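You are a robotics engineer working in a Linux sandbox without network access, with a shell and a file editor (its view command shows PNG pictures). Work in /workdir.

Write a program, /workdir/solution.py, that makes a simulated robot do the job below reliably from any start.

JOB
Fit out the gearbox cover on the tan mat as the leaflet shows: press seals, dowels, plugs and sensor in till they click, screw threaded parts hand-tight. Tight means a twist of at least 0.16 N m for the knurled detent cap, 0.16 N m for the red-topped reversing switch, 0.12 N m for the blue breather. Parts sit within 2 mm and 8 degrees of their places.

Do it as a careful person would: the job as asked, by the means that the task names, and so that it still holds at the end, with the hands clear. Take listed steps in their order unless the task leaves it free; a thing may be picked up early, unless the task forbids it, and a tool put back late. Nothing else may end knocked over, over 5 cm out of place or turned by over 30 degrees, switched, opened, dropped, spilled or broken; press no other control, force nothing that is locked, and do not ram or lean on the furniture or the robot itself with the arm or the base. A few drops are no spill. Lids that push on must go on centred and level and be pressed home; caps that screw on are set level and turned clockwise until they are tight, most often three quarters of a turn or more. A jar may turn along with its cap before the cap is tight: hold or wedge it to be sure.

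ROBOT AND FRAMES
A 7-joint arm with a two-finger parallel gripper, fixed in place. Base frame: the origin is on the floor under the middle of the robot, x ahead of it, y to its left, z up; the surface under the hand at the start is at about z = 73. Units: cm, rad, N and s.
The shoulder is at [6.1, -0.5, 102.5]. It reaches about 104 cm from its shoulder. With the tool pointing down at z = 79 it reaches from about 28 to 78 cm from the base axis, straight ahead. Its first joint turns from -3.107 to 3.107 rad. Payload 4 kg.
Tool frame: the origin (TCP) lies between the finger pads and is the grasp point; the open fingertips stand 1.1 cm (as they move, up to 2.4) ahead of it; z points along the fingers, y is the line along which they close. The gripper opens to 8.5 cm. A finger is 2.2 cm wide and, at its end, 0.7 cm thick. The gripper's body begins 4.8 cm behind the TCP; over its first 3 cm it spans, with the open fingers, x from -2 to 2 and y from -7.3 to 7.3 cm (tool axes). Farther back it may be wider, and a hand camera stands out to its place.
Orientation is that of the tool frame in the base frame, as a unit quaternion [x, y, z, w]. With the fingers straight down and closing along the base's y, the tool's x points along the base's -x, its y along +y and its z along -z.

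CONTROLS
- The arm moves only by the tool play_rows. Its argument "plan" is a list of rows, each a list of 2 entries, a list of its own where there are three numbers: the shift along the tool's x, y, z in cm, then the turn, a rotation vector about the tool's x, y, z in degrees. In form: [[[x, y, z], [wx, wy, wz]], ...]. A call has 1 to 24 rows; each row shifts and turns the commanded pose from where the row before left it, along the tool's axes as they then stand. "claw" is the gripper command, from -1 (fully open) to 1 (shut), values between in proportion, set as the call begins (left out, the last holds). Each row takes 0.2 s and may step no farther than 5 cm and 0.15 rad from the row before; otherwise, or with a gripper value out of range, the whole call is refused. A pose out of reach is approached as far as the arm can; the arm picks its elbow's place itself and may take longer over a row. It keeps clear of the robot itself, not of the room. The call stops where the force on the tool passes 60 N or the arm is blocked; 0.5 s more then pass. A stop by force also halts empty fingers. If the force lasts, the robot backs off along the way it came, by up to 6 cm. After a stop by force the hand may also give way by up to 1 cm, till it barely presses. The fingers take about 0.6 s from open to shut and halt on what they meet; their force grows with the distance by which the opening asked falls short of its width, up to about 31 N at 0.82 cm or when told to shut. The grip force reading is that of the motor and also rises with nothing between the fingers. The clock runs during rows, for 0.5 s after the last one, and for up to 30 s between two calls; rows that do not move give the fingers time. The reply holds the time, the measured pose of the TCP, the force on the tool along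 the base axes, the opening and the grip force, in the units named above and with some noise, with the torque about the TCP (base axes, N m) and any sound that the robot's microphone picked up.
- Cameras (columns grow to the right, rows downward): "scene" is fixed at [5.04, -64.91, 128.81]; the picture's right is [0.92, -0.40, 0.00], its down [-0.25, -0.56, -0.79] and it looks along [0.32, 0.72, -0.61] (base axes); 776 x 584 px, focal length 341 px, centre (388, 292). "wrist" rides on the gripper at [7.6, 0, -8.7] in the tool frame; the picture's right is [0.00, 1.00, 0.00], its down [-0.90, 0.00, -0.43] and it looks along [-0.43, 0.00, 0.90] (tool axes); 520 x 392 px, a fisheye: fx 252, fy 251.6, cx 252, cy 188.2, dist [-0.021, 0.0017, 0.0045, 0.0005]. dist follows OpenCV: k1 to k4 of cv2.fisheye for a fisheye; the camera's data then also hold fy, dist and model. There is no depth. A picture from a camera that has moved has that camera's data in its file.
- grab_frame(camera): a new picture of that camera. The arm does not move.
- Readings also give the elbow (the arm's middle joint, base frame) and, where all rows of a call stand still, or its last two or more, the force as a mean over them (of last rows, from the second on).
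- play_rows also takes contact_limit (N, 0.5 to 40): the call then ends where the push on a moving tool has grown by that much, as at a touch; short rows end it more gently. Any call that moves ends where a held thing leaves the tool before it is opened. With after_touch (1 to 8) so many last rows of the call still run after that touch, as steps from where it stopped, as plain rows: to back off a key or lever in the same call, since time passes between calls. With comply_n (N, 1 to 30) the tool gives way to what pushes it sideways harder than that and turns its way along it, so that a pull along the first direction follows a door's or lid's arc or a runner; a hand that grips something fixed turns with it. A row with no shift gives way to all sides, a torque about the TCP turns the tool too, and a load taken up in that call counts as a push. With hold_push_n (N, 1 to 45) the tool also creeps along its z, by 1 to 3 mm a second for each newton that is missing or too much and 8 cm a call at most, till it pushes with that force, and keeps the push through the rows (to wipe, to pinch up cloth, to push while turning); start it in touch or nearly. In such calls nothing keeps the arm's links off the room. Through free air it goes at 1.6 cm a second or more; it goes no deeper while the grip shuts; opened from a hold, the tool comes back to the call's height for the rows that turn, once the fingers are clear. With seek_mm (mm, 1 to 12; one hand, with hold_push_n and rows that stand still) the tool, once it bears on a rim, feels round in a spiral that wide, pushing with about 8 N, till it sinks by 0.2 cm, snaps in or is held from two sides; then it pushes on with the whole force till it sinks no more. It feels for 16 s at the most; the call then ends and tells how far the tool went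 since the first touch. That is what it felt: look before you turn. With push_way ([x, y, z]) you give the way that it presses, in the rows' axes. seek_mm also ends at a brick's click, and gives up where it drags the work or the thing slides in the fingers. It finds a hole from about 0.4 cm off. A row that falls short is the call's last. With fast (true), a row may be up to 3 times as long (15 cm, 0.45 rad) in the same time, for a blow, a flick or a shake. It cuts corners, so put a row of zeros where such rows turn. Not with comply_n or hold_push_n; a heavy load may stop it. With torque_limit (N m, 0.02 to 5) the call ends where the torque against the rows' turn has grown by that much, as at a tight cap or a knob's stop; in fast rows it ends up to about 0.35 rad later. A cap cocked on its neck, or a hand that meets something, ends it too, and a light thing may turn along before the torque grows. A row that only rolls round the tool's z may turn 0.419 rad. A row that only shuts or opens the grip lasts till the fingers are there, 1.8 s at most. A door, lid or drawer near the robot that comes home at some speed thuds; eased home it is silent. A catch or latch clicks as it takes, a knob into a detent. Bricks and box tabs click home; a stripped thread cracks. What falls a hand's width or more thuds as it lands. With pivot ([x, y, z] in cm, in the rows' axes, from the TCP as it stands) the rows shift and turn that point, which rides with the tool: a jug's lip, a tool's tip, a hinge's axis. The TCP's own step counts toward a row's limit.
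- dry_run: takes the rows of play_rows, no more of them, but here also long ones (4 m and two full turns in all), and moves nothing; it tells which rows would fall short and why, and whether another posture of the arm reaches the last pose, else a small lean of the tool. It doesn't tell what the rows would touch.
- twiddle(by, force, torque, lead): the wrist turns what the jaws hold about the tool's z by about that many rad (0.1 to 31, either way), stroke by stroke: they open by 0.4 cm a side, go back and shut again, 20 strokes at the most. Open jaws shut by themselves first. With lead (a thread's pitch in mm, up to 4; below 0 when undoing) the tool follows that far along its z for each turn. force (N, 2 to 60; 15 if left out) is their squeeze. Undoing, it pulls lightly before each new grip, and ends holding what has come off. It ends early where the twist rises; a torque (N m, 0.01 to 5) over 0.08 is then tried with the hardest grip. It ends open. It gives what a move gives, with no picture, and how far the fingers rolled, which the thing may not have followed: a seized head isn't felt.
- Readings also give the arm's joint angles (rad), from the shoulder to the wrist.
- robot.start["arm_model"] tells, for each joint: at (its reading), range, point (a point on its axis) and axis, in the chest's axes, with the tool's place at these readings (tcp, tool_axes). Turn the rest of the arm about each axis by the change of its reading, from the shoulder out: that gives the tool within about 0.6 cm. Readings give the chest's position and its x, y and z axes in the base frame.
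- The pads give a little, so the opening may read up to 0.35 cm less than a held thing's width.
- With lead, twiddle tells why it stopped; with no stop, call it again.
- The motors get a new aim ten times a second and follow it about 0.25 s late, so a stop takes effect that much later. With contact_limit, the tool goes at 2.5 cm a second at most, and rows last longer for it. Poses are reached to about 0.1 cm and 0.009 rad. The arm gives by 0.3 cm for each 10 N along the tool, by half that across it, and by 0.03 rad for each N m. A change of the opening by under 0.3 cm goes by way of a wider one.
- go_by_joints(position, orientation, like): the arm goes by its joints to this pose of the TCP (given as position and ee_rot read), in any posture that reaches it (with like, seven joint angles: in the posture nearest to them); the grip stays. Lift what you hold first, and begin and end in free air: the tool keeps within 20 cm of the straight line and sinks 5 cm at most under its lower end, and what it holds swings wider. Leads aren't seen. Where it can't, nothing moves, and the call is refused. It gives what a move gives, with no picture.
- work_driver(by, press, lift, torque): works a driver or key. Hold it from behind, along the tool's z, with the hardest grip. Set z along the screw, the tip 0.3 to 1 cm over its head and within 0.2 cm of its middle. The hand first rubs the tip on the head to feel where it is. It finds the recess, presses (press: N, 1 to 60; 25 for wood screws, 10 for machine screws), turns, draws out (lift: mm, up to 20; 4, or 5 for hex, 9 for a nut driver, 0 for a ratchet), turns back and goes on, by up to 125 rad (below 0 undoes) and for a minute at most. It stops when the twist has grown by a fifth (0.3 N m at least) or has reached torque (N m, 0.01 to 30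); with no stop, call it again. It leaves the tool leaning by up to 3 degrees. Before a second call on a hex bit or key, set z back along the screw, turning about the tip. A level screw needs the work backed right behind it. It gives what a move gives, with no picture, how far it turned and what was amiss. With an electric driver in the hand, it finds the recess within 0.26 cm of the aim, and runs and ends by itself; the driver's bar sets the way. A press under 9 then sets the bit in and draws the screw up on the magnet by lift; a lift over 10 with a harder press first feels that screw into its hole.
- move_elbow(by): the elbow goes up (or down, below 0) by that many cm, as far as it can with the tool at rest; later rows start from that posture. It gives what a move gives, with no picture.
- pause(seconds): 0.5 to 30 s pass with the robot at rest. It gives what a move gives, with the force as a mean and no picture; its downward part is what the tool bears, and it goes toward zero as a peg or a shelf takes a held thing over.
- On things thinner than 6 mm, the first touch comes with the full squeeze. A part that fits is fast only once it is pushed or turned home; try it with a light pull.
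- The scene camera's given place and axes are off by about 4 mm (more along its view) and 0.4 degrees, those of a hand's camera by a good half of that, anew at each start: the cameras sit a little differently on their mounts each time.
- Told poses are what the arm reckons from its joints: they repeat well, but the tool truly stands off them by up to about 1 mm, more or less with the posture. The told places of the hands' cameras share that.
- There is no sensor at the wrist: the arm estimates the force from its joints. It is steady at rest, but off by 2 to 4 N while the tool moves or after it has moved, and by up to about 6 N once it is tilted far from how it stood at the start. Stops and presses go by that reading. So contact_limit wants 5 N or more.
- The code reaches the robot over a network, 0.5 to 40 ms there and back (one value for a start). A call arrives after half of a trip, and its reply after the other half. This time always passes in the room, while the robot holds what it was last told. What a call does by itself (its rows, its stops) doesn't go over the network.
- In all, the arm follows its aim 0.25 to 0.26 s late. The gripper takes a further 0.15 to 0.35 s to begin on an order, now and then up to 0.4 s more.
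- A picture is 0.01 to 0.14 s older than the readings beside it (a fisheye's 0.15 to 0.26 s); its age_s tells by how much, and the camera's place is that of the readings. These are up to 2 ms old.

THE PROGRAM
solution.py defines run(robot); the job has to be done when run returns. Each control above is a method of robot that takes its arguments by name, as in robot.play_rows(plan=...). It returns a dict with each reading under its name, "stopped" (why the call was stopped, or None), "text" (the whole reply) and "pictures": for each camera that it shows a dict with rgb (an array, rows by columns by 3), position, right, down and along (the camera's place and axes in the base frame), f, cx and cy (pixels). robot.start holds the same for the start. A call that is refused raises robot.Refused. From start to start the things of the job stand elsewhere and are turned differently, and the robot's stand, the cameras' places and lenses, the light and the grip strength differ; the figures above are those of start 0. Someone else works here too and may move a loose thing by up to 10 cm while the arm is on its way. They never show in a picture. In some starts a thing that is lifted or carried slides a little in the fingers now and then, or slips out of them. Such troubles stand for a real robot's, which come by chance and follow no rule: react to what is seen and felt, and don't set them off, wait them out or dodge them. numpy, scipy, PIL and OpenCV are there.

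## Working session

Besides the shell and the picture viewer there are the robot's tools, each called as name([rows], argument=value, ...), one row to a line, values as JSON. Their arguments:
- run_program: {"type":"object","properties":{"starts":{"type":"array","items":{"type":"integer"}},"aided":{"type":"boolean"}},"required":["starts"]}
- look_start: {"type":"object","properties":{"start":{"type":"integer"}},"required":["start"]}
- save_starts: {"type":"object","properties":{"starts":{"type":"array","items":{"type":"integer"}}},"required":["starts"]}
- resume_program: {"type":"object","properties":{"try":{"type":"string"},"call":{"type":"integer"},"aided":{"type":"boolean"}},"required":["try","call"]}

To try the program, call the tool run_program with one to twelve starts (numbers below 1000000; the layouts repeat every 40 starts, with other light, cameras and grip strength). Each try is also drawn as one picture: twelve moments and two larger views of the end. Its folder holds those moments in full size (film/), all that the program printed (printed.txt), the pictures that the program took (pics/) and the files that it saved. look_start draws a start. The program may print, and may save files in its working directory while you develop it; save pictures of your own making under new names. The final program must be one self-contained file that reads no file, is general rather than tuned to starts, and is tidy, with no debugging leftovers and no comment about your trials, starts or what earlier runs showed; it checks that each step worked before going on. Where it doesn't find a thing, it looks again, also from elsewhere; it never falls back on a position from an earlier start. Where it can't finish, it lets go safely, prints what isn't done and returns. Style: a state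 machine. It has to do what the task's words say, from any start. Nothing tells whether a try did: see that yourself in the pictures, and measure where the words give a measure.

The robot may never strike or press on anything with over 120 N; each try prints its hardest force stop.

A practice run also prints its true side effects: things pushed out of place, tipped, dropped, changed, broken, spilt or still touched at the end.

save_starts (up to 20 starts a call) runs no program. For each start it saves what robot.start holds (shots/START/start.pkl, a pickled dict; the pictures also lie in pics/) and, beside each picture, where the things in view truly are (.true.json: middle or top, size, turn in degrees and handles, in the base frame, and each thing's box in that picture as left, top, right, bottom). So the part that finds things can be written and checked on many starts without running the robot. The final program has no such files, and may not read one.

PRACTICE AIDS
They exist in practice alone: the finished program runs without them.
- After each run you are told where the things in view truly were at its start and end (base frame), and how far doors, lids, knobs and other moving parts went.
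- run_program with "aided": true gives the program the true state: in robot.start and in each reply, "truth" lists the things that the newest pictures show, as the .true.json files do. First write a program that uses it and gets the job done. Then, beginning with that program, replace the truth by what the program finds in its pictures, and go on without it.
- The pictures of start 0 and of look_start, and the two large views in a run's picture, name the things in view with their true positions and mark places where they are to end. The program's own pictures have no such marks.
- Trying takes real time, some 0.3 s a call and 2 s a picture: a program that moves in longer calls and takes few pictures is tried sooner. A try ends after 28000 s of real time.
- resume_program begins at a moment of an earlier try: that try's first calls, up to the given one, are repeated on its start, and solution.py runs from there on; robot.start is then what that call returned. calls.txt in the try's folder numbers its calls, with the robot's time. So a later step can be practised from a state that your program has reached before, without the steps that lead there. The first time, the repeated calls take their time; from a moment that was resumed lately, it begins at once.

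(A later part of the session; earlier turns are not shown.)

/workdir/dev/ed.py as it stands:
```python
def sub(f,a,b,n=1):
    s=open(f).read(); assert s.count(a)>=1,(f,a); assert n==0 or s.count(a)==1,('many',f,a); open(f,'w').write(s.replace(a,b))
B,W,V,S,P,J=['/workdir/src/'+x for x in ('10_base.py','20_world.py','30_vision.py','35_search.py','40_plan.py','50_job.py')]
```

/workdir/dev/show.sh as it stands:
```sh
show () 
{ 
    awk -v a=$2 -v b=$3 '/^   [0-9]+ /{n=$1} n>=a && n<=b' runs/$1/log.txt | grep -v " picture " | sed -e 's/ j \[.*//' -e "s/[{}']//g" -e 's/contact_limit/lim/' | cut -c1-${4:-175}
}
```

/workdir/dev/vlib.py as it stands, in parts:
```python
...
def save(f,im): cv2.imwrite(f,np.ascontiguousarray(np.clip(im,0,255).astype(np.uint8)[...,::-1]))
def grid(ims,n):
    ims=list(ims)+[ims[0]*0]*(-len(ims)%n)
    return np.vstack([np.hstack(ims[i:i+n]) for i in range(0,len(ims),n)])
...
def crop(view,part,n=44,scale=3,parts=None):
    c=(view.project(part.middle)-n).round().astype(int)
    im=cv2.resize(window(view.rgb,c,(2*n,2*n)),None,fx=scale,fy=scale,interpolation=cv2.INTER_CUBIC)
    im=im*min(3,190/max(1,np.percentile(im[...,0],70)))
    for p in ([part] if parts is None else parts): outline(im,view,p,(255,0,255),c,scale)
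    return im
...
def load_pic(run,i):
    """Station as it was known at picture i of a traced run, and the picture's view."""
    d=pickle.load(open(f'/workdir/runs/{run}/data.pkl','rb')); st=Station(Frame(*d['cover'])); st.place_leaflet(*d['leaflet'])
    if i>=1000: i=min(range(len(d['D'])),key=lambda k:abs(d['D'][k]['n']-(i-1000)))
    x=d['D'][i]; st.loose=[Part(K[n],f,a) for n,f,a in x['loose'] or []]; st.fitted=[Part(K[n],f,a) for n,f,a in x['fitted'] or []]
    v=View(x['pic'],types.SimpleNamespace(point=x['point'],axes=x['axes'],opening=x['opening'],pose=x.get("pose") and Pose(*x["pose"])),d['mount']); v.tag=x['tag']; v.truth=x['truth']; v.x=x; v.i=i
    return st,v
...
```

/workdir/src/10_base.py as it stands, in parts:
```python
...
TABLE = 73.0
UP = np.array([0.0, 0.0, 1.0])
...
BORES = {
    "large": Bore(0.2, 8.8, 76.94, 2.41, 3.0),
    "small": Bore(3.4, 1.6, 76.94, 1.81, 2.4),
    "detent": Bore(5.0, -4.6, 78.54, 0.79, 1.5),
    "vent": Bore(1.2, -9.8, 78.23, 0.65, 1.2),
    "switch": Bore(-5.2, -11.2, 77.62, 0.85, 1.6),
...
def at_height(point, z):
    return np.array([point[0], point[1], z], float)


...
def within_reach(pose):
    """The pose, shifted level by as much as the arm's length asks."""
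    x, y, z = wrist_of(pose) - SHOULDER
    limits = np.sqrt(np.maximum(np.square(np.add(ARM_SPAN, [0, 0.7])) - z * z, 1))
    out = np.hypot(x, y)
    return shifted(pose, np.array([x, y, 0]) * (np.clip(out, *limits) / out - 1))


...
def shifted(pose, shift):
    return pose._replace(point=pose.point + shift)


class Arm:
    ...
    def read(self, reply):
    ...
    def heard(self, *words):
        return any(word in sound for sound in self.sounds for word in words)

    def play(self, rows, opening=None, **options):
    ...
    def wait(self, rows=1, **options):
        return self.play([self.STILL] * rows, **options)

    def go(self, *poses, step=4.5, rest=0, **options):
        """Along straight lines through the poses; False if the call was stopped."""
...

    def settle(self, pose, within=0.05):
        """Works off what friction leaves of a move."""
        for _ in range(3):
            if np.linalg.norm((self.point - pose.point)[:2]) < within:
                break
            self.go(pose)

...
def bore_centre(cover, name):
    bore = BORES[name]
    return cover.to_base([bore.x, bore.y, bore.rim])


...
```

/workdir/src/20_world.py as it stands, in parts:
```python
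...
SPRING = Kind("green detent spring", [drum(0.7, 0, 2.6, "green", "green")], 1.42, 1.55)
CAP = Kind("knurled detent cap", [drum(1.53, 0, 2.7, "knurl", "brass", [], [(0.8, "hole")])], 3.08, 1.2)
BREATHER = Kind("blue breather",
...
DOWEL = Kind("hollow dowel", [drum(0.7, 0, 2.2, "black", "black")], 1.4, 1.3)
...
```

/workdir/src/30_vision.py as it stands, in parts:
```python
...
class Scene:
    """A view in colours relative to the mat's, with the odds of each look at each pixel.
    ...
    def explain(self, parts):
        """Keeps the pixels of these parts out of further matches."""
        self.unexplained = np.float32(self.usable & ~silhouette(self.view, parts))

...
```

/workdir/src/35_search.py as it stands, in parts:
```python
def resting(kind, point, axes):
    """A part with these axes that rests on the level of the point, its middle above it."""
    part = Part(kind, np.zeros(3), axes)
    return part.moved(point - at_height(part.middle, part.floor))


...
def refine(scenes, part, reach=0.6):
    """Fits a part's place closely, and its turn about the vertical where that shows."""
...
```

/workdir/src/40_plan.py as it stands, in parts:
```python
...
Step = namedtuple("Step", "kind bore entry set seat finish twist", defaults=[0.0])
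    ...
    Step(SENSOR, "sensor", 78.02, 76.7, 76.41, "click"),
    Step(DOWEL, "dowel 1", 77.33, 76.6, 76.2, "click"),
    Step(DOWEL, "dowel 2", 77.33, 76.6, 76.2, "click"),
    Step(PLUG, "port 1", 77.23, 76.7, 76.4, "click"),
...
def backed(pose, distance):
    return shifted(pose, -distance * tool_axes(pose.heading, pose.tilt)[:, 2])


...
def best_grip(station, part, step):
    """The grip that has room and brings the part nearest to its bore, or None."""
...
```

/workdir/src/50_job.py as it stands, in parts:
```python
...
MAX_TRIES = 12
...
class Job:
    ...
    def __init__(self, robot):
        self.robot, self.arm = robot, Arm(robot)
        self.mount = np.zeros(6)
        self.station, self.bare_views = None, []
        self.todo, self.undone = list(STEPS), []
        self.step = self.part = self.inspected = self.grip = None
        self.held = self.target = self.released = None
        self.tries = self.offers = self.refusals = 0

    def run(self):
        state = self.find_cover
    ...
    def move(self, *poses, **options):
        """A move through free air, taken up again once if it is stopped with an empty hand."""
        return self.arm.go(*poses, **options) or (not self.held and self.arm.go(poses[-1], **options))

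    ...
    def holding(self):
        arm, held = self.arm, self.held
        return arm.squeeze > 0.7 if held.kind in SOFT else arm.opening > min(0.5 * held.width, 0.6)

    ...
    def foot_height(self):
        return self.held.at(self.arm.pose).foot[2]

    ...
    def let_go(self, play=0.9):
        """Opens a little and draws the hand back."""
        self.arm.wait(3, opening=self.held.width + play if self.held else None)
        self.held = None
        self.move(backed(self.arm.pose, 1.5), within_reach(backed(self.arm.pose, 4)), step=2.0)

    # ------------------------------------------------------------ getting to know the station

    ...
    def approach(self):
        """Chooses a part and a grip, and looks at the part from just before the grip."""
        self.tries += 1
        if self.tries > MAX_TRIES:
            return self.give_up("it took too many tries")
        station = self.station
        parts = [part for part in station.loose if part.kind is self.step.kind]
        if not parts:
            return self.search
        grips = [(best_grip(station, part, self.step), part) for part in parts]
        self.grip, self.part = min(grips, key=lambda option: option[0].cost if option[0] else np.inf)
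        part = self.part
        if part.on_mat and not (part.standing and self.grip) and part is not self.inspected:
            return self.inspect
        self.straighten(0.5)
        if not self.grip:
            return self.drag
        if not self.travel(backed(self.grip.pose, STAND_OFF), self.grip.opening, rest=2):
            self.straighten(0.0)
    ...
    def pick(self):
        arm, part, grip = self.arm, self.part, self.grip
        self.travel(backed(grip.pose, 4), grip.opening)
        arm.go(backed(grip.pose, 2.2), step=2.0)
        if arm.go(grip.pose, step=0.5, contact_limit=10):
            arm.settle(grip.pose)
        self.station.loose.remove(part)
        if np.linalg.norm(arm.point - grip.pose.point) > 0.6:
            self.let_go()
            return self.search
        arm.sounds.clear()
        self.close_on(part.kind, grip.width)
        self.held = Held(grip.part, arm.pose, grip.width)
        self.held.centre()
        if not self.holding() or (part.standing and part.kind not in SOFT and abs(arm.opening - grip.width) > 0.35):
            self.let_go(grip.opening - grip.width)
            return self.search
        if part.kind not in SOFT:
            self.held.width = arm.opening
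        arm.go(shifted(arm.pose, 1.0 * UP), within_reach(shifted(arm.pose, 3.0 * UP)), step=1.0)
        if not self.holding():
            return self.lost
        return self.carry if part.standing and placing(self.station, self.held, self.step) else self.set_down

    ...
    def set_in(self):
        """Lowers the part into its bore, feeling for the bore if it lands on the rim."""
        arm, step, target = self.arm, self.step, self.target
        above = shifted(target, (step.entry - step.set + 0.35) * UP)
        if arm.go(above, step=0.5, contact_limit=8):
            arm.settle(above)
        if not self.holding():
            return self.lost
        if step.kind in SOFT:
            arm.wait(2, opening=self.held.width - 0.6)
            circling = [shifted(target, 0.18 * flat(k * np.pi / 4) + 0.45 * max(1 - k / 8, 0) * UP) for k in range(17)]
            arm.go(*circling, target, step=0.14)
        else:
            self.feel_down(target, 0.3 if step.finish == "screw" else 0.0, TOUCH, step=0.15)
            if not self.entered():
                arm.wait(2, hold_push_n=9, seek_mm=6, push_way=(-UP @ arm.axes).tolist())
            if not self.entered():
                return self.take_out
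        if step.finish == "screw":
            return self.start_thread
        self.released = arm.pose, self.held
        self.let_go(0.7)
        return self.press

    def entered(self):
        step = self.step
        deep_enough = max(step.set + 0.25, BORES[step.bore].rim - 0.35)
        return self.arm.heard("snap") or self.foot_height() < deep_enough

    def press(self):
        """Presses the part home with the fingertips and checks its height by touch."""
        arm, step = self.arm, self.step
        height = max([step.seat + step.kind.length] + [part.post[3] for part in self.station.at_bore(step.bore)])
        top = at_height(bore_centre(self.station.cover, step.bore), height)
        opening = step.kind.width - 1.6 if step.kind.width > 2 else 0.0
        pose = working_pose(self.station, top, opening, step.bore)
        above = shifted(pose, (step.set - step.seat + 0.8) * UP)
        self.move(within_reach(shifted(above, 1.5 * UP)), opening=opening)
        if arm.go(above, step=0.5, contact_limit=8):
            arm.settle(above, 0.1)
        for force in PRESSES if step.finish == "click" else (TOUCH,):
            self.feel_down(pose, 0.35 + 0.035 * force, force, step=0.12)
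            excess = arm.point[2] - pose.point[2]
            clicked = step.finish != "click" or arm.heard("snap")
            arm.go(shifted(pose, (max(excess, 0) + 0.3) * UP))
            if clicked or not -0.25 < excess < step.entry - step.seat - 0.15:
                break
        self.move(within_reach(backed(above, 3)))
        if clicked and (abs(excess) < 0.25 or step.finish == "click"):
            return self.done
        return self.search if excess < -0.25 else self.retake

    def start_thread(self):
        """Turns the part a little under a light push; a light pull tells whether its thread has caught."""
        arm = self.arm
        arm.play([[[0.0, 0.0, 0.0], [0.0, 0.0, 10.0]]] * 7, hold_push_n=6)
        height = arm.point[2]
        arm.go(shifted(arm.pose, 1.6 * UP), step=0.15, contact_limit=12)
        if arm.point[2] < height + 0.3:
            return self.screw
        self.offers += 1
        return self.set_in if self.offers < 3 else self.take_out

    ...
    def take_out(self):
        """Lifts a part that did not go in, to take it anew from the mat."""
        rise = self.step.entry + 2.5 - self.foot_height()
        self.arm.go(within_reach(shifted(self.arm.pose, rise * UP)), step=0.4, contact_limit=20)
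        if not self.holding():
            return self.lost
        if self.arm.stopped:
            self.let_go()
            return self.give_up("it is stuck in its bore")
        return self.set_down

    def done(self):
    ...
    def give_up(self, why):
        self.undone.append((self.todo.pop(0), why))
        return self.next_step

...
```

```bash
cd /workdir && export OMP_NUM_THREADS=1 && . dev/show.sh && awk '/^   [0-9]+ /{n=$1} n>=225 && n<=290' runs/017_start53/log.txt | sed -e 's/ j \[.*//' -e "s/[{}']//g" | cut -c1-200
```

```text
   225 picture 53
  TRUTH press [75.5, 26.6, 78.5] yaw -169.0 tilt 0 z [77.2, 79.8] from bore [-0.05  0.05]
   226 t363 1 claw: 1.0 p[75.36, 26.5, 84.69] f[2, -1, -1] w0.0 g30.0 
   227 t364 4 contact_limit: 8 p[75.36, 26.44, 83.1] f[0, 0, 0] w0.0 g29.5 
   228 t367 11 contact_limit: 6 p[75.33, 26.41, 82.47] f[1, 0, 1] w0.0 g30.0 stopped in row 11: TOUCH
   229 t368 1  p[75.26, 26.5, 82.75] f[1, 0, -3] w0.0 g30.2 
   230 t368 1  p[74.96, 26.32, 86.09] f[1, 0, -2] w0.0 g30.4 
done green detent spring/detent sw 0 tilt 6
   231 picture 54
  TRUTH done [75.5, 26.6, 78.5] yaw -169.0 tilt 0 z [77.2, 79.8] from bore [-0.05  0.05]
next_step green detent spring/detent sw 0 tilt 6
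approach knurled detent cap/detent sw 0 tilt 6
   232 t372 11 claw: -0.08 p[39.21, 30.69, 82.56] f[2, 1, -2] w4.56 g0.1 
   233 picture 55
pick knurled detent cap/detent sw -0 tilt 7
  part [39.73 31.18 73.  ] axis [0. 0. 1.] q 2.05 grip cost 0.24 w 3.08 open 4.6 tilt 7
   234 t373 1 claw: -0.08 p[39.32, 30.71, 80.54] f[0, -1, 0] w4.56 g0.0 
   235 t374 1  p[39.41, 31.0, 78.77] f[0, 0, 1] w4.56 g0.1 
   236 t375 5 contact_limit: 10 p[39.67, 31.09, 76.6] f[2, 1, 1] w4.56 g0.0 
   237 t377 3 claw: 1.0 p[39.71, 31.06, 76.62] f[1, 1, 0] w3.08 g38.9 
   238 t378 4  p[39.72, 31.14, 79.61] f[2, 0, -1] w3.08 g38.8 
carry knurled detent cap/detent sw -0 tilt 7
   239 picture 56
  TRUTH carry [39.7, 31.2, 77.4] yaw 97.0 tilt 0 z [76.0, 78.7] from bore [-35.85   4.65] in hand off [-0.06 -0.06 -0.07]
   240 t381 18  p[63.56, 28.11, 84.02] f[0, 0, 0] w0.0 g27.8 stopped in row 13: the held thing left the tool; the commanded pose is now the measured one
lost knurled detent cap/detent sw 2 tilt 7
   241 picture 57
  TRUTH lost [48.9, 27.6, 74.3] yaw 166.0 tilt 180 z [73.0, 75.7] from bore [-26.65   1.05] in hand off [-14.01  -6.57   5.82]
   242 t383 5  p[63.47, 28.14, 84.02] f[0, 0, -1] w0.0 g28.4 
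   243 t383 1  p[63.41, 28.14, 87.03] f[2, -1, -2] w0.0 g28.1 
search knurled detent cap/detent sw 2 tilt 7
   244 t386 11 claw: -1.0 p[60.05, 32.37, 84.91] f[2, -1, 0] w8.48 g0.0 
   245 picture 58
   246 t390 18 claw: -1.0 p[61.29, 21.09, 84.94] f[1, 0, -2] w8.48 g0.1 
   247 picture 59
   248 t396 24 claw: -1.0 p[70.94, 26.09, 85.96] f[0, -1, 0] w8.48 g0.1 
   249 picture 60
   250 t398 6 claw: -1.0 p[60.14, 35.44, 85.9] f[3, 1, 0] w8.48 g0.1 
   251 picture 61
   252 t402 14 claw: -1.0 p[62.54, 23.03, 91.98] f[2, -1, -1] w8.48 g0.0 
   253 picture 62
   254 t405 15 claw: -1.0 p[65.43, 25.7, 85.8] f[-1, -1, 0] w8.48 g0.1 
   255 picture 63
   256 t407 6 claw: -1.0 p[74.41, 15.41, 85.97] f[0, 1, -1] w8.48 g0.0 
   257 picture 64
  missing [] odd [(knurled dete, [48.9, 27.6, 74.4], [0.0, 0.0, -1.0], 5532, 4270)]
approach knurled detent cap/detent sw 91 tilt 12
  TRUE [([48.9, 27.6, 74.3], 180)]
inspect knurled detent cap/detent sw 91 tilt 12
   258 t423 20 claw: -1.0 p[45.23, 31.34, 85.11] f[2, 1, -1] w8.48 g0.2 
   259 picture 65
   260 t427 18 claw: -1.0 p[47.52, 20.48, 84.79] f[1, 0, 2] w8.48 g0.0 
   261 picture 66
  missing [] odd []
approach knurled detent cap/detent sw 63 tilt 13
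  TRUE [([48.9, 27.6, 74.3], 180)]
   262 t431 5  p[44.72, 16.16, 104.14] f[0, -1, -1] w8.48 g0.1 
   263 t435 go_by_joints  p[44.7, 15.98, 103.96] f[1, 1, -1] w8.48 g0.1 
   264 t437 8 claw: -0.08 p[48.05, 27.59, 82.64] f[2, 1, -1] w4.6 g0.1 
   265 picture 67
pick knurled detent cap/detent sw -30 tilt 7
  part [48.94 27.59 73.  ] axis [0. 0. 1.] q 1.13 grip cost 0.55 w 3.08 open 4.6 tilt 7
   266 t439 1 claw: -0.08 p[48.35, 27.55, 80.52] f[2, -2, 0] w4.6 g0.1 
   267 t439 1  p[48.57, 27.59, 78.74] f[2, 0, 0] w4.6 g0.0 
   268 t441 5 contact_limit: 10 p[48.8, 27.65, 76.66] f[3, 0, 0] w4.6 g0.0 
   269 t442 1  p[48.91, 27.56, 76.56] f[3, -1, 1] w4.6 g0.2 
   270 t442 1  p[48.74, 27.54, 76.57] f[2, 0, 1] w4.6 g0.1 
   271 t443 1  p[48.8, 27.53, 76.57] f[2, -1, 0] w4.6 g0.0 
   272 t444 3 claw: 1.0 p[48.85, 27.55, 76.63] f[2, 0, 0] w3.0 g38.8 
   273 t446 4  p[48.84, 27.58, 79.67] f[1, 1, -3] w3.0 g39.1 
carry knurled detent cap/detent sw -30 tilt 7
   274 picture 68
  TRUTH carry [48.9, 27.6, 77.4] yaw 167.0 tilt 180 z [76.0, 78.7] from bore [-26.65   1.05] in hand off [-0.03 -0.02 -0.01]
   275 t449 15  p[75.5, 26.62, 86.06] f[1, 1, -2] w3.0 g38.7 
set_in knurled detent cap/detent sw -0 tilt 7
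   276 picture 69
  TRUTH set_in [75.6, 26.7, 83.8] yaw -175.0 tilt 180 z [82.4, 85.1] from bore [0.05 0.15] in hand off [ 0.04 -0.04 -0.02]
   277 t451 5 contact_limit: 8 p[75.5, 26.49, 83.88] f[1, 0, -1] w3.0 g38.8 
   278 t453 16 contact_limit: 6 p[75.49, 26.54, 83.68] f[2, 1, 0] w3.0 g38.6 stopped in row 7: TOUCH
   279 t470 2 hold_push_n: 9, seek_mm: 6 p[75.11, 27.12, 83.68] f[1, -2, 7] w3.0 g39.2 the tool went since the first touch: [-0.38, 0.57, 0.02]
take_out knurled detent cap/detent sw -0 tilt 7
   280 picture 70
  TRUTH take_out [75.2, 27.2, 81.4] yaw -175.0 tilt 179 z [80.0, 82.7] from bore [-0.35  0.65] in hand off [ 0.01 -0.04  0.  ]
   281 t472 7 contact_limit: 20 p[74.9, 27.31, 85.39] f[3, 0, -4] w3.0 g38.5 
set_down knurled detent cap/detent sw -1 tilt 7
   282 picture 71
  TRUTH set_down [75.0, 27.4, 83.1] yaw -175.0 tilt 180 z [81.7, 84.4] from bore [-0.55  0.85] in hand off [ 0.03 -0.05  0.01]
   283 t476 15  p[46.57, 35.94, 79.19] f[2, -1, -2] w3.0 g39.2 
   284 t477 4 contact_limit: 8 p[46.64, 36.04, 77.19] f[1, -1, -2] w3.0 g38.9 
   285 t479 8 contact_limit: 5 p[46.7, 36.09, 76.65] f[1, 0, 2] w3.0 g39.1 
   286 t481 3 claw: 0.01 p[46.67, 36.08, 76.51] f[2, 0, -1] w4.24 g0.0 
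   287 t482 3  p[46.45, 35.71, 80.44] f[0, 1, -1] w4.24 g0.0 
approach knurled detent cap/detent sw 15 tilt 7
   288 t484 5 claw: -0.08 p[46.04, 35.51, 82.6] f[0, -1, -1] w4.64 g0.0 
   289 picture 72
pick knurled detent cap/detent sw 0 tilt 7
  part [46.75 36.22 73.  ] axis [0. 0. 1.] q 1.37 grip cost 0.24 w 3.08 open 4.6 tilt 7
   290 t485 1 claw: -0.08 p[46.37, 35.85, 80.56] f[0, 0, 0] w4.64 g0.1 
```

```bash
cd /workdir && export OMP_NUM_THREADS=1 && cat > /tmp/a.py <<'E'
exec(open('/workdir/dev/vlib.py').read())
ims=[]
for i in (55,65,66,67,72,77):
    st,v=load_pic('017_start53',i)
    t=[t for t in v.truth if t['name']==CAP.name][0]
    p=resting(CAP,at_height(t['centre'],TABLE),np.diag([1.,-1,-1]) if t['tilt']>170 else np.eye(3))
    print(i,t['centre'],t['tilt'])
    ims.append(crop(v,p,50,4,parts=[])); 
for i in (55,65,66,67,72,77):
    st,v=load_pic('017_start53',i)
    t=[t for t in v.truth if t['name']==CAP.name][0]
    p=resting(CAP,at_height(t['centre'],TABLE),np.diag([1.,-1,-1]) if t['tilt']>170 else np.eye(3))
    ims.append(crop(v,p,50,4)); 
save('/tmp/a.png',grid(ims,4))
E
python /tmp/a.py
```

```text
55 [39.7, 31.1, 74.3] 0
65 [48.9, 27.6, 74.3] 180
66 [48.9, 27.6, 74.3] 180
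67 [48.9, 27.6, 74.3] 180Traceback (most recent call last):
  File "/tmp/a.py", line 5, in <module>
    t=[t for t in v.truth if t['name']==CAP.name][0]
      ~~~~~~~~~~~~~~~~~~~~~~~~~~~~~~~~~~~~~~~~~~~^^^
IndexError: list index out of range
```

View /tmp/a.png

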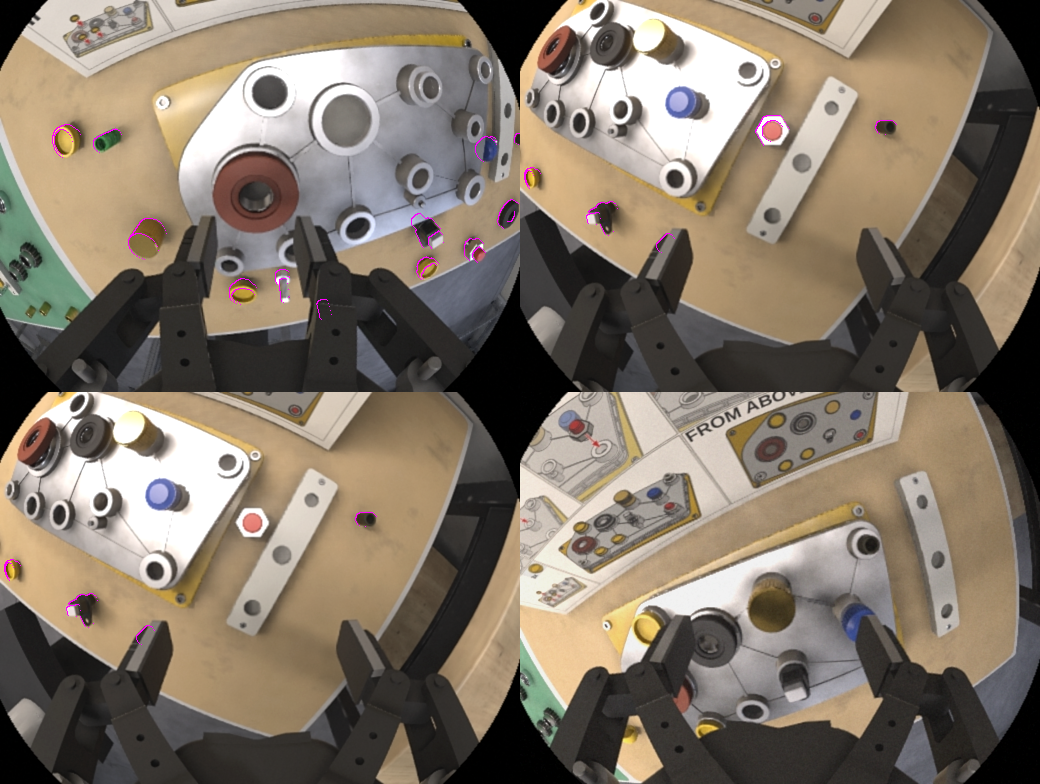

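```bash
cd /workdir && export OMP_NUM_THREADS=1 && cat > /tmp/a.py <<'E'
exec(open('/workdir/dev/vlib.py').read())
ims=[]
for show in (0,1):
  for i in (55,65,66,67):
    st,v=load_pic('017_start53',i)
    t=[t for t in v.truth if t['name']==CAP.name][0]
    p=resting(CAP,at_height(t['centre'],TABLE),np.diag([1.,-1,-1]) if t['tilt']>170 else np.eye(3))
    ims.append(crop(v,p,40,3,parts=None if show else [])); 
save('/tmp/a.png',grid(ims,4))
E
python /tmp/a.py
```

```text
(no output)
```

View /tmp/a.png

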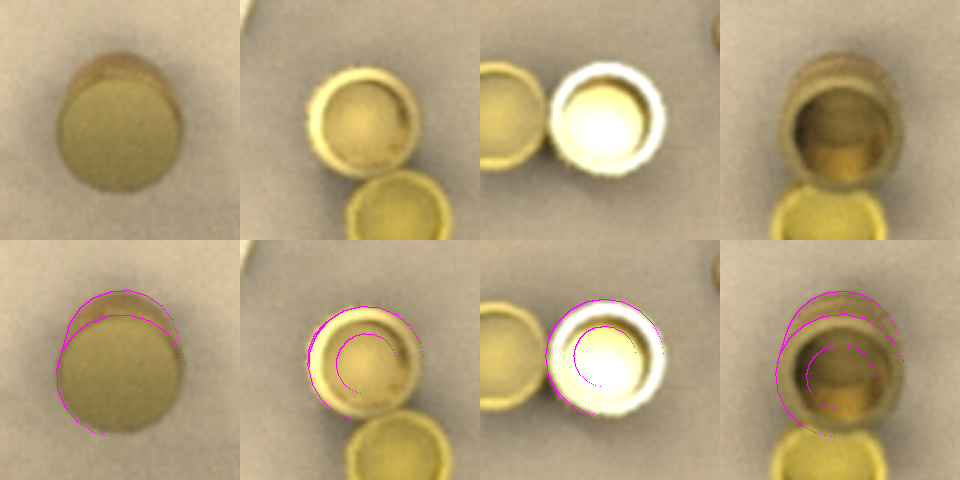

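```bash
cd /workdir && export OMP_NUM_THREADS=1 && cat dev/feet.py | head -30; python dev/feet.py 017 2>&1 | cut -c1-260 | head -40
```

```text
import re,glob,sys,numpy as np,collections
R=collections.defaultdict(list)
for d in sys.argv[1:]:
  for f in sorted(glob.glob(d+'/log.txt')):
    state='';name='';off=None;z=None;cur=None
    for l in open(f):
        m=re.match(r'([a-z_]+) (.*?)/',l)
        if m:
            if state=='set_in' and cur is not None: cur.append('' if m[1] in('press','start_thread','screw') else '!')
            state,name=m[1],m[2]
            if state=='set_in': cur=[]; R[name].append(cur)
        p=re.search(r' p\[(.*?)\]',l)
        if p: z=eval(p[1])[2]
        if state=='pick' and "'claw': 1.0" in l: off=z-73
        if state=='set_in' and p and off and ("'contact_limit': 6" in l or 'seek_mm' in l): cur.append(('s' if 'seek' in l else '')+f'{z-off-76:.2f}'+('' if 'stopped' in l or 'seek' in l else 'n')+('*' if 'snap' in l else ''))
        m=re.match(r'  TRUTH (press|take_out) .*tilt (\d+) z \[(.*?),',l)
        if m and cur is not None and len(cur)<5 and not any('=' in c for c in cur): cur.append(f'={float(m[3])-76:.1f}'+(f'/{m[2]}' if int(m[2])>2 else ''))
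for k,v in R.items(): print(k,':',' '.join(''.join(c) for c in v if len(c)>1)[:900]); print()
```

```bash
cd /workdir && grep -n "start_thread" runs/017_start53/log.txt runs/017_start77/log.txt | head; python dev/sum.py 'runs/017_*' | cut -c1-260
```

```text
runs/017_start53/log.txt:741:start_thread blue breather/vent sw 0 tilt 5 j [0.3, 1.2, 0.0, 0.5, -0.0, 1.4, 0.0]
runs/017_start53/log.txt:794:start_thread blue breather/vent sw 0 tilt 7 j [0.3, 1.2, 0.2, 0.6, -0.2, 1.3, 0.1]
runs/017_start53/log.txt:846:start_thread blue breather/vent sw 0 tilt 7 j [0.3, 1.2, 0.2, 0.6, -0.2, 1.3, 0.1]
runs/017_start53/log.txt:1253:start_thread red-topped reversing switch/switch sw 0 tilt -0 j [0.2, 1.1, 0.0, 0.7, -0.0, 1.3, 0.0]
runs/017_start77/log.txt:321:start_thread knurled detent cap/detent sw -0 tilt 0 j [0.6, 1.1, -0.0, 0.7, 0.0, 1.3, -0.0]
runs/017_start77/log.txt:364:start_thread blue breather/vent sw 0 tilt 0 j [0.5, 1.0, -0.1, 0.9, 0.1, 1.2, -0.0]
runs/017_start77/log.txt:423:start_thread red-topped reversing switch/switch sw -0 tilt 0 j [0.5, 0.9, -0.1, 1.2, 0.1, 1.0, -0.0]
== 017_start10 find_cover survey
  knurled detent cap/detent @179: approach pick search OK start_thread screw press done
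  red-topped reversing switch/switch @275: re lost search re OK start_thread screw press done
== 017_start19 find_cover survey
  small ball bearing/small @60: approach search re OK press done
  blue breather/vent @230: approach inspect re inspect OK seek start_thread screw press done
== 017_start45 find_cover survey
  hollow dowel/dowel 1 @299: approach pick search OK seek press done
== 017_start51 find_cover survey
  knurled detent cap/detent @170: approach pick search OK start_thread screw press done
== 017_start53 find_cover survey
  large oil seal/large @70: re approach pick carry lost search OK press done
  knurled detent cap/detent @231: approach pick carry lost search approach inspect OK seek take_out set_down OK seek take_out set_down OK seek take_out set_down OK seek take_out set_down OK seek take_out set_down OK seek take_out set_down OK seek take_out set_
  blue breather/vent @492: OK start_thread screw !blocked@517 !blocked@518 retake take_out set_down OK seek start_thread screw retake take_out set_down OK seek start_thread screw !blocked@591 !blocked@592 retake take_out lost search re lost search re lost sear
  hollow dowel/dowel 2 @943: approach pick carry lost search re inspect OK seek press done
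== 017_start58 find_cover survey
  hollow dowel/dowel 1 @314: OK press retake take_out lost search (re re)* re approach <GAVE UP it took too many tries>
== 017_start61 find_cover survey
== 017_start64 find_cover survey
  blue breather/vent @196: approach pick search approach inspect re lost search approach inspect re inspect OK seek start_thread screw press done
== 017_start66 find_cover survey
  large ball bearing/large @24: re OK seek take_out set_down OK press done
  small ball bearing/small @89: approach pick lost search OK press done
  small oil seal/small @162: OK press retake take_out set_down OK press done
  yellow port plug/port 1 @460: approach pick search OK press done
== 017_start67 find_cover survey
  black speed sensor/sensor @242: approach search approach inspect re inspect OK press done
== 017_start77 find_cover survey
  large oil seal/large @84: approach inspect OK press done
== 017_start78 find_cover survey
```

```bash
cd /workdir && export OMP_NUM_THREADS=1 && python dev/feet.py 'runs/017_*' | cut -c1-700; . dev/show.sh; show 017_start53 505 522 230
```

```text
large ball bearing : 0.23n=0.2 0.27n=0.2 0.21n=0.2 0.69s0.22=0.2 0.23n=0.2 0.65s0.32=0.2 0.51=0.2 0.27n=0.2 0.64s0.60!=0.2 0.27n=0.2 0.23n=0.2 0.20n=0.2 0.77s0.19=0.2

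small ball bearing : 0.20n=0.2 0.15=0.2 0.26n=0.2 0.22n=0.2 0.74s0.28=0.2 0.31n=0.2 0.71s0.16=0.2 0.29n=0.2 0.22n=0.2 0.68s0.17=0.2 0.16n=0.2 0.27n=0.2

large oil seal : =1.0 =1.0 =1.0 =0.8/9 =0.7/8 =1.0 =1.0 =1.0 =0.7/8 =1.0 =1.0 =1.0

small oil seal : =1.0 =1.0 =0.9 =0.8/9 =1.0 =1.0 =1.0 =1.0 =0.7/12 =1.0 =1.0 =1.0 =1.0

detent plunger : 0.28n=0.2 0.19n=0.2 0.28n=0.2 0.22n=0.2 0.20n=0.2 0.30n=0.2 0.23n=0.2 0.28n=0.2 0.19n=0.2 0.19n=0.2 0.23n=0.2 0.30n=0.2

green detent spring : 1.33n=1.2 1.42n=1.2 2.47s1.18=1.2 1.19n=1.2 2.39s1.14=1.2 1.21n=1.2 1.39n=1.2 1.20n=1.2 1.29n=1.2 1.21n=1.2 1.22n=1.2 1.22n=1.2

knurled detent cap : 2.33n=1.8 2.29=1.8 2.32=1.8 2.30=1.8 4.05s4.05!=4.0/179 4.02s4.06!=4.0/179 4.04s4.06!=4.0/179 4.03s4.05!=4.0/180 4.40s4.46!=4.0/180 4.02s4.07!=4.0/179 4.01s4.05!=4.0/180 4.01s4.02!=4.0/180 4.01s4.08!=4.0/180 4.03s4.04!=4.0/180 2.34=1.8 2.27=1.8 2.29n=1.8 2.27n=1.8 2.26n=1.8 2.30n=1.8 2.24n=1.8

blue breather : 1.59=1.1 1.93s1.54=1.1 1.56n=1.1 1.56=1.1 1.57n=2.0/3 2.23s1.55=2.1/3 1.99s1.54=1.3 1.55=1.1 1.58n=1.1 2.17s1.55=1.1 2.08s1.56=1.1 1.99s1.53=1.1 1.57n=1.1 1.54=1.1

red-topped reversing switch : 1.13n=0.7 1.17n=0.7 1.46s1.34=0.7 1.18n=0.7 1.41=0.7 1.15n=0.7 1.17n=0.7 1.37=0.7 1.18=0.7 1.15=0.7 1.17n=0.7 1.14n=0.7

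black speed sensor : 1.84s0.38*=0.4 1.78s0.38*=0.4 1.81s0.42*=0.4 0.68n=0.5 0.59n=0.5 0.67n=0.5 2.02s0.42*=0.4 0.71n=0.5 0.73n=0.5 0.79n=0.5 0.67n=0.5 1.75s0.40*=0.4

hollow dowel : 1.13s0.40=0.6/4 1.10ns0.43=0.6 0.97=0.9/9 1.03s0.26=0.6 1.15s0.56=0.6/4 1.01ns0.16=0.3/5 1.00s0.44=0.5/4 1.12s0.32=0.3/5 1.08s0.36=0.4/3 1.05ns0.38=0.4/7 0.97=0.7/60 1.16s0.43=0.4/4 1.11s0.34=0.4/5 1.14s0.44=0.5/4 0.91n=0.8/3 1.03s0.33=0.4/5 1.05s0.40=0.4/5 1.12s0.51=0.6/4 0.97=0.8/10 0.98=0.9 1.02s0.34=0.5/7 1.11s0.37=0.5/6 0.93=0.9/5 0.98=1.0

yellow port plug : 0.76n=0.5 0.64n=0.5 1.38s0.81*=0.4 0.92n=0.5 0.70n=0.5 0.70n=0.5 0.69n=0.5 0.68n=0.5 0.64n=0.5 0.61n=0.5 0.72n=0.5 1.05s0.42*=0.4 0.71n=0.5 0.99s0.38*=0.4 0.77n=0.5 0.65n=0.5 0.62n=0.5 0.69n=0.5 0.62n=0.5 0.64n=0.5 0.86n=0.5 0.77n=0.5 0.69n=0.5 0.71n=0.5 0.64n=0.5 0.79n=0.5 0.66n=0.5 0.72n=0.5 0.70n=0.5 0.60n=0.5 0.61n=0.5 0.68n=0.5 0.97ns0.38*=0.4 0.95n=0.5 0.73n=0.5 1.00ns0.40*=0.4

  TRUTH set_in [76.6, 20.2, 82.4] yaw 141.0 tilt 0 z [80.7, 84.1] from bore [0.07 0.02] in hand off [0.04 0.02 0.  ]
   506 t910 5 lim: 8 p[76.46, 20.22, 83.02] f[0, 0, -1] w2.44 g38.7 
   507 t910 1  p[76.48, 20.23, 83.17] f[0, 0, -2] w2.44 g38.8 
   508 t911 1  p[76.49, 20.05, 82.98] f[0, -1, -2] w2.44 g38.8 
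   509 t912 1  p[76.42, 20.26, 83.0] f[1, -2, -1] w2.44 g38.8 
   510 t914 9 lim: 6 p[76.4, 20.18, 82.04] f[-1, -1, 3] w2.44 g39.3 
start_thread blue breather/vent sw 0 tilt 5
   511 t916 7 hold_push_n: 6 p[76.44, 20.19, 81.96] f[2, 2, 6] w2.48 g39.1 
   512 t919 11 lim: 12 p[76.52, 20.26, 81.98] f[4, 3, -11] w2.44 g38.4 
screw blue breather/vent sw -70 tilt 2
   513 t983 twiddle by: 24.0, lead: 1.5, torque: 0.17 p[76.56, 20.46, 82.09] f[1, 0, -2] w3.64 g0.1 fingers rolled: 9.093 | strokes: 6
   514 t1043 twiddle by: 24.0, lead: 1.5, torque: 0.17 p[76.53, 20.3, 82.05] f[2, 1, 0] w3.64 g0.1 fingers rolled: 4.747 | strokes: 9
   515 t1066 twiddle by: 24.0, lead: 1.5, torque: 0.17 p[76.52, 20.26, 82.11] f[0, 1, 0] w2.48 g38.2 fingers rolled: 1.553 | strokes: 5 | stopped: the arm has no room for the strokes
   516 t1067 3  p[76.53, 20.26, 82.11] f[1, 0, 0] w2.48 g38.7 
   517 t1068 3  p[76.45, 20.24, 82.17] f[5, 0, -4] w2.48 g39.0 stopped in row 3: the arm was blocked; the commanded pose is now the measured one
   518 t1070 3  p[76.42, 20.24, 82.17] f[5, 1, -5] w2.48 g38.5 stopped in row 3: the arm was blocked; the commanded pose is now the measured one
retake blue breather/vent sw 150 tilt -3
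  TRUTH retake [76.5, 20.2, 78.9] yaw 11.0 tilt 0 z [77.2, 80.6] from bore [-0.03  0.02]
   520 t1071 1 claw: 0.19 p[75.53, 20.0, 85.12] f[2, 1, -3] w3.44 g0.0 
   521 t1073 8 lim: 8 p[76.55, 20.31, 82.14] f[2, 0, 0] w3.44 g0.1 
   522 t1144 twiddle by: -24.0, lead: -1.5 p[76.54, 20.18, 82.49] f[2, 0, 0] w3.64 g0.1 fingers rolled: -12.741 | strokes: 5
```

```bash
cd /workdir && . dev/show.sh; show 017_start10 275 298 170; echo; show 017_start64 196 206 170;  show 017_start64 222 238 170; echo; show 017_start66 89 100 170
```

```text
  TRUTH done [65.9, 30.8, 78.8] yaw -153.0 tilt 0 z [77.1, 80.5] from bore [-0.04  0.1 ]
next_step blue breather/vent sw -0 tilt -0
approach red-topped reversing switch/switch sw -0 tilt -0
   276 t593 8 claw: 0.02 p[80.11, 18.77, 82.51] f[1, 1, -1] w4.22 g0.0 
pick red-topped reversing switch/switch sw -21 tilt 15
  part [81.8  18.51 73.  ] axis [0. 0. 1.] q 1.58 grip cost 1.55 w 2.68 open 4.2 tilt 12
   278 t594 1 claw: 0.02 p[80.8, 18.6, 80.54] f[0, 0, 0] w4.22 g0.0 
   279 t595 1  p[81.15, 18.64, 78.72] f[0, 0, -3] w4.22 g0.1 
   280 t596 5 lim: 10 p[81.57, 18.49, 76.57] f[0, 2, -1] w4.22 g0.2 
   281 t597 1  p[81.57, 18.5, 76.62] f[0, 0, -1] w4.22 g0.1 
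   282 t598 3 claw: 1.0 p[81.59, 18.52, 76.62] f[1, 1, 1] w2.67 g20.0 
   283 t600 4  p[81.59, 18.5, 79.59] f[0, -1, -2] w2.67 g21.3 
set_down red-topped reversing switch/switch sw -20 tilt 12
  TRUTH set_down [81.8, 18.6, 77.6] yaw 114.0 tilt 0 z [76.0, 79.3] from bore [19.39 -6.58] in hand off [-0.02 -0.12  0.02]
   285 t602 7  p[71.41, 9.04, 79.05] f[0, 2, -1] w0.0 g12.4 stopped in row 7: the held thing left the tool; the commanded pose is now the measured one
lost red-topped reversing switch/switch sw 15 tilt 12
  TRUTH lost [77.3, 14.2, 74.6] yaw 127.0 tilt 0 z [73.0, 76.3] from bore [ 14.89 -10.98] in hand off [ 6.52 -2.47  3.96]
   287 t604 5  p[71.41, 9.09, 79.08] f[0, 1, -1] w0.0 g12.3 
   288 t604 1  p[71.42, 9.12, 82.06] f[0, 0, -2] w0.0 g12.2 
search red-topped reversing switch/switch sw 15 tilt 12
   289 t608 12 claw: -1.0 p[69.13, 14.62, 85.0] f[0, 1, -2] w8.48 g0.1 
   291 t612 18 claw: -1.0 p[67.62, 2.65, 84.87] f[1, 2, -1] w8.48 g0.2 
   293 t616 19 claw: -1.0 p[59.5, 36.37, 85.98] f[-1, 0, -1] w8.48 g0.0 
   295 t618 6 claw: -1.0 p[48.71, 45.29, 85.9] f[0, 0, -1] w8.48 g0.1 
   297 t622 14 claw: -1.0 p[52.42, 32.53, 91.99] f[-1, 1, -2] w8.48 g0.1 

  TRUTH done [61.4, 19.5, 79.2] yaw -59.0 tilt 0 z [77.8, 80.5] from bore [0.09 0.03]
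next_step knurled detent cap/detent sw -0 tilt -0
approach blue breather/vent sw -0 tilt -0
   197 t373 9 claw: 0.06 p[79.0, -3.37, 83.44] f[1, 1, 0] w3.96 g0.0 
pick blue breather/vent sw -15 tilt 6
  part [79.67 -3.52 73.  ] axis [0. 0. 1.] q 2.36 grip cost 1.35 w 2.48 open 4.0 tilt 6
   199 t375 1 claw: 0.06 p[79.2, -3.34, 81.52] f[0, 2, 1] w3.96 g0.2 
   200 t376 1  p[79.36, -3.41, 79.47] f[1, 0, 1] w3.96 g0.0 
   201 t377 5 lim: 10 p[79.54, -3.45, 77.39] f[1, 0, 1] w3.96 g0.1 
   202 t378 1  p[79.57, -3.58, 77.35] f[1, 1, -2] w3.96 g0.1 
   203 t378 1  p[79.6, -3.43, 77.57] f[1, 1, 1] w3.96 g0.1 
   204 t379 1  p[79.57, -3.55, 77.3] f[1, 1, 0] w3.96 g0.1 
   205 t381 3 claw: 1.0 p[79.56, -3.55, 77.31] f[0, 2, 1] w0.0 g20.7 
   206 t382 3 claw: 0.06 p[79.56, -3.55, 77.31] f[0, 1, 1] w4.0 g0.1 
   222 t413 20 claw: -1.0 p[81.21, 4.89, 84.94] f[1, 2, 0] w8.53 g0.0 
   224 t415 8 claw: -1.0 p[78.09, -1.72, 84.91] f[2, 3, 3] w8.53 g0.1 
  missing [] odd [(blue breathe, [84.9, 1.0, 74.1], [-0.71, -0.62, 0.34], 4063, 1997)]
approach blue breather/vent sw 13 tilt 12
  TRUE [([84.9, 0.9, 74.1], 70)]
   226 t419 9 claw: 0.07 p[77.62, -2.2, 79.06] f[1, 1, 2] w3.96 g0.0 
pick blue breather/vent sw 22 tilt 60
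  part [85.95  2.03 73.51] axis [-0.71 -0.62  0.34] q 2.09 grip cost 4.42 w 2.48 open 3.9 tilt 60
   228 t421 1 claw: 0.07 p[79.09, -1.51, 78.02] f[2, 3, 0] w3.96 g0.1 
   229 t422 1  p[80.59, -0.86, 77.11] f[1, 4, 0] w3.96 g0.0 
   230 t423 5 lim: 10 p[82.3, -0.3, 76.0] f[2, 3, 1] w3.96 g0.0 
   231 t424 1  p[82.43, -0.3, 76.02] f[2, 2, 1] w3.96 g0.1 
   232 t424 1  p[82.27, -0.28, 75.96] f[1, 2, 0] w3.96 g0.1 
   233 t425 1  p[82.43, -0.29, 76.08] f[2, 2, 0] w3.96 g0.1 
   234 t427 3 claw: 1.0 p[82.43, -0.31, 76.1] f[2, 2, 1] w2.36 g25.5 
   235 t428 4  p[82.38, -0.26, 79.03] f[0, 3, -2] w2.36 g25.7 
set_down blue breather/vent sw 21 tilt 60
  TRUTH set_down [84.8, 1.0, 77.0] yaw 133.0 tilt 70 z [75.2, 78.8] from bore [ 22.51 -12.11] in hand off [-0.01 -0.3   0.04]
   237 t432 11  p[70.93, -6.63, 81.18] f[0, 2, 0] w0.0 g20.6 stopped in row 11: the held thing left the tool; the commanded pose is now the measured one
lost blue breather/vent sw 15 tilt -4
  TRUTH lost [68.1, -4.1, 74.1] yaw -150.0 tilt 70 z [71.9, 76.4] from bore [  5.81 -17.21] in hand off [-1.44 -2.94  3.93]

  TRUTH done [52.0, 43.3, 76.9] yaw 103.0 tilt 0 z [76.2, 77.7] from bore [-0.01  0.06]
next_step large ball bearing/large sw 0 tilt 0
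approach small ball bearing/small sw 0 tilt 0
   90 t148 7 claw: -0.18 p[42.4, 26.93, 82.12] f[-2, -2, 0] w5.0 g0.1 
pick small ball bearing/small sw 0 tilt -0
  part [42.33 26.92 73.  ] axis [0. 0. 1.] q 1.78 grip cost 0.00 w 3.5 open 5.0 tilt 0
   92 t149 1 claw: -0.18 p[42.33, 26.9, 79.99] f[-1, -2, 2] w5.0 g0.0 
   93 t150 1  p[42.34, 26.98, 78.31] f[-3, -1, 1] w5.0 g0.0 
   94 t151 5 lim: 10 p[42.33, 26.93, 75.95] f[1, 0, 3] w5.0 g0.1 
   95 t153 3 claw: 1.0 p[42.31, 26.9, 75.99] f[-2, -1, 3] w3.43 g37.2 
   96 t154 4  p[42.37, 26.92, 79.02] f[0, 0, 0] w0.0 g29.4 
lost small ball bearing/small sw -0 tilt 0
  TRUTH lost [42.5, 26.9, 73.7] yaw -72.0 tilt 0 z [73.0, 74.4] from bore [-16.86 -13.51] in hand off [0.04 0.11 3.03]
   98 t155 5  p[42.36, 26.91, 79.01] f[0, 0, 0] w0.0 g29.4 stopped in row 1: the held thing left the tool; the commanded pose is now the measured one
   99 t156 1  p[42.32, 26.93, 82.08] f[-1, -3, 0] w0.0 g29.6 
search small ball bearing/small sw -0 tilt 0
   100 t158 11 claw: -1.0 p[38.48, 30.19, 84.88] f[0, -1, 0] w8.5 g0.2 
```

```bash
cd /workdir && export OMP_NUM_THREADS=1 && cat > /tmp/e.py <<'E'
exec(open('/workdir/dev/ed.py').read())
# raw moves along the tool
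sub(B,'''    def settle(self, pose, within=0.05):''','''    def back_off(self, distance, step, **options):
        """Straight back along the fingers, whichever way the hand leans."""
        count = int(np.ceil(distance / step))
        return self.play([[[0.0, 0.0, -distance / count], [0.0, 0.0, 0.0]]] * count, **options)

    def settle(self, pose, within=0.05):''')
sub(W,'''"knurl", "brass", [], [(0.8, "hole")])]''','''"knurl", "brass", [], [(1.15, "brass")])]''')
sub(P,'''Step(DOWEL, "dowel 1", 77.33, 76.6,''','''Step(DOWEL, "dowel 1", 77.33, 76.5,''')
sub(P,'''Step(DOWEL, "dowel 2", 77.33, 76.6,''','''Step(DOWEL, "dowel 2", 77.33, 76.5,''')
sub(J,'''        self.tries = self.offers = self.refusals = 0
''','''        self.tries = self.offers = self.refusals = 0
        self.fast = False
''')
sub(J,'''        self.arm.wait(3, opening=self.held.width + play if self.held else None)
        self.held = None
        self.move(backed(self.arm.pose, 1.5), within_reach(backed(self.arm.pose, 4)), step=2.0)
''','''        self.arm.wait(3, opening=self.held.width + play if self.held else None)
        self.held = None
        self.arm.back_off(2.0, 1.0)
        self.move(within_reach(backed(self.arm.pose, 2)), step=2.0)
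''')
sub(J,'''        grips = [(best_grip(station, part, self.step), part) for part in parts]
''','''        parts = [part for part in parts if not part.on_mat] or parts
        grips = [(best_grip(station, part, self.step), part) for part in parts]
''')
sub(J,'''        arm.sounds.clear()
''','''        arm.sounds.clear()
        self.fast = False
''')
sub(J,'''        arm.go(shifted(arm.pose, 1.0 * UP), within_reach(shifted(arm.pose, 3.0 * UP)), step=1.0)
        if not self.holding():
            return self.lost
''','''        if np.linalg.norm((part.middle - bore_centre(self.station.cover, self.step.bore))[:2]) < 1:
            self.target = grip.pose
            return self.take_out
        arm.go(shifted(arm.pose, 1.0 * UP), within_reach(shifted(arm.pose, 3.0 * UP)), step=1.0)
        if not self.holding():
            return self.lost
''')
sub(J,'''        deep_enough = max(step.set + 0.25, BORES[step.bore].rim - 0.35)
''','''        deep_enough = BORES[step.bore].rim - 0.35 if step.finish == "slip" else step.set + 0.25
''')
sub(J,'''            clicked = step.finish != "click" or arm.heard("snap")
''','''            clicked = step.finish != "click" or arm.heard("snap") or (self.fast and abs(excess) < 0.25)
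''')
sub(J,'''        arm.go(shifted(arm.pose, 1.6 * UP), step=0.15, contact_limit=12)
''','''        arm.back_off(1.6, 0.15, contact_limit=12)
''')
sub(J,'''        self.released = arm.pose, self.held
        tight = "torque asked" in (arm.stopped or "")
        self.held = None
        self.let_go()
''','''        self.released = self.target._replace(point=arm.point), self.held
        tight = "torque asked" in (arm.stopped or "")
        self.let_go(1.2)
''')
sub(J,'''        rise = self.step.entry + 2.5 - self.foot_height()
        self.arm.go(within_reach(shifted(self.arm.pose, rise * UP)), step=0.4, contact_limit=20)
        if not self.holding():
            return self.lost
        if self.arm.stopped:
            self.let_go()
            return self.give_up("it is stuck in its bore")
        return self.set_down
''','''        arm, height = self.arm, self.arm.point[2]
        rise = max(self.step.entry + 2.5 - self.foot_height(), 2.0)
        arm.go(within_reach(shifted(arm.pose, rise * UP)), step=0.4, contact_limit=15)
        if not self.holding():
            return self.lost
        self.inspected = None
        return self.set_down if arm.point[2] > height + 0.8 else self.stuck

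    def stuck(self):
        """A part that a pull does not lift has caught in its bore; it is driven home from there."""
        self.tries += 3
        self.fast = True
        if self.step.finish == "screw" and self.tries <= MAX_TRIES:
            return self.screw
        self.released = self.arm.pose, self.held
        self.let_go()
        return self.press if self.tries <= MAX_TRIES else self.give_up("it is stuck in its bore")
''')
E
python /tmp/e.py
cat > /tmp/a.py <<'E'
exec(open('/workdir/dev/vlib.py').read())
for idx in ((65,66),(67,),(55,),(58,59)):
    sc=[]
    for i in idx:
        st,v=load_pic('017_start53',i); s=Scene(v,st); s.explain([p for p in st.loose if p.kind is not CAP]); sc.append(s)
    c=[t for t in v.truth if t['name']==CAP.name][0]['centre']
    for ax in (np.eye(3),np.diag([1.,-1,-1])):
        p=refine(sc,resting(CAP,at_height(c,TABLE),ax)); print(idx,ax[2,2],p.middle.round(2),round(p.score),round(p.shown))
E
python /tmp/a.py
```

```text
(65, 66) 1.0 [48.94 27.58 74.35] 3299 2300
(65, 66) -1.0 [48.94 27.58 74.35] 3651 2300
(67,) 1.0 [48.96 27.58 74.35] 1638 1463
(67,) -1.0 [48.96 27.58 74.35] 1809 1463
(55,) 1.0 [39.74 31.18 74.35] 3421 1672
(55,) -1.0 [39.74 31.18 74.35] 3428 1672
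(58, 59) 1.0 [48.94 27.58 74.35] -21 835
(58, 59) -1.0 [48.94 27.56 74.35] 153 835
```

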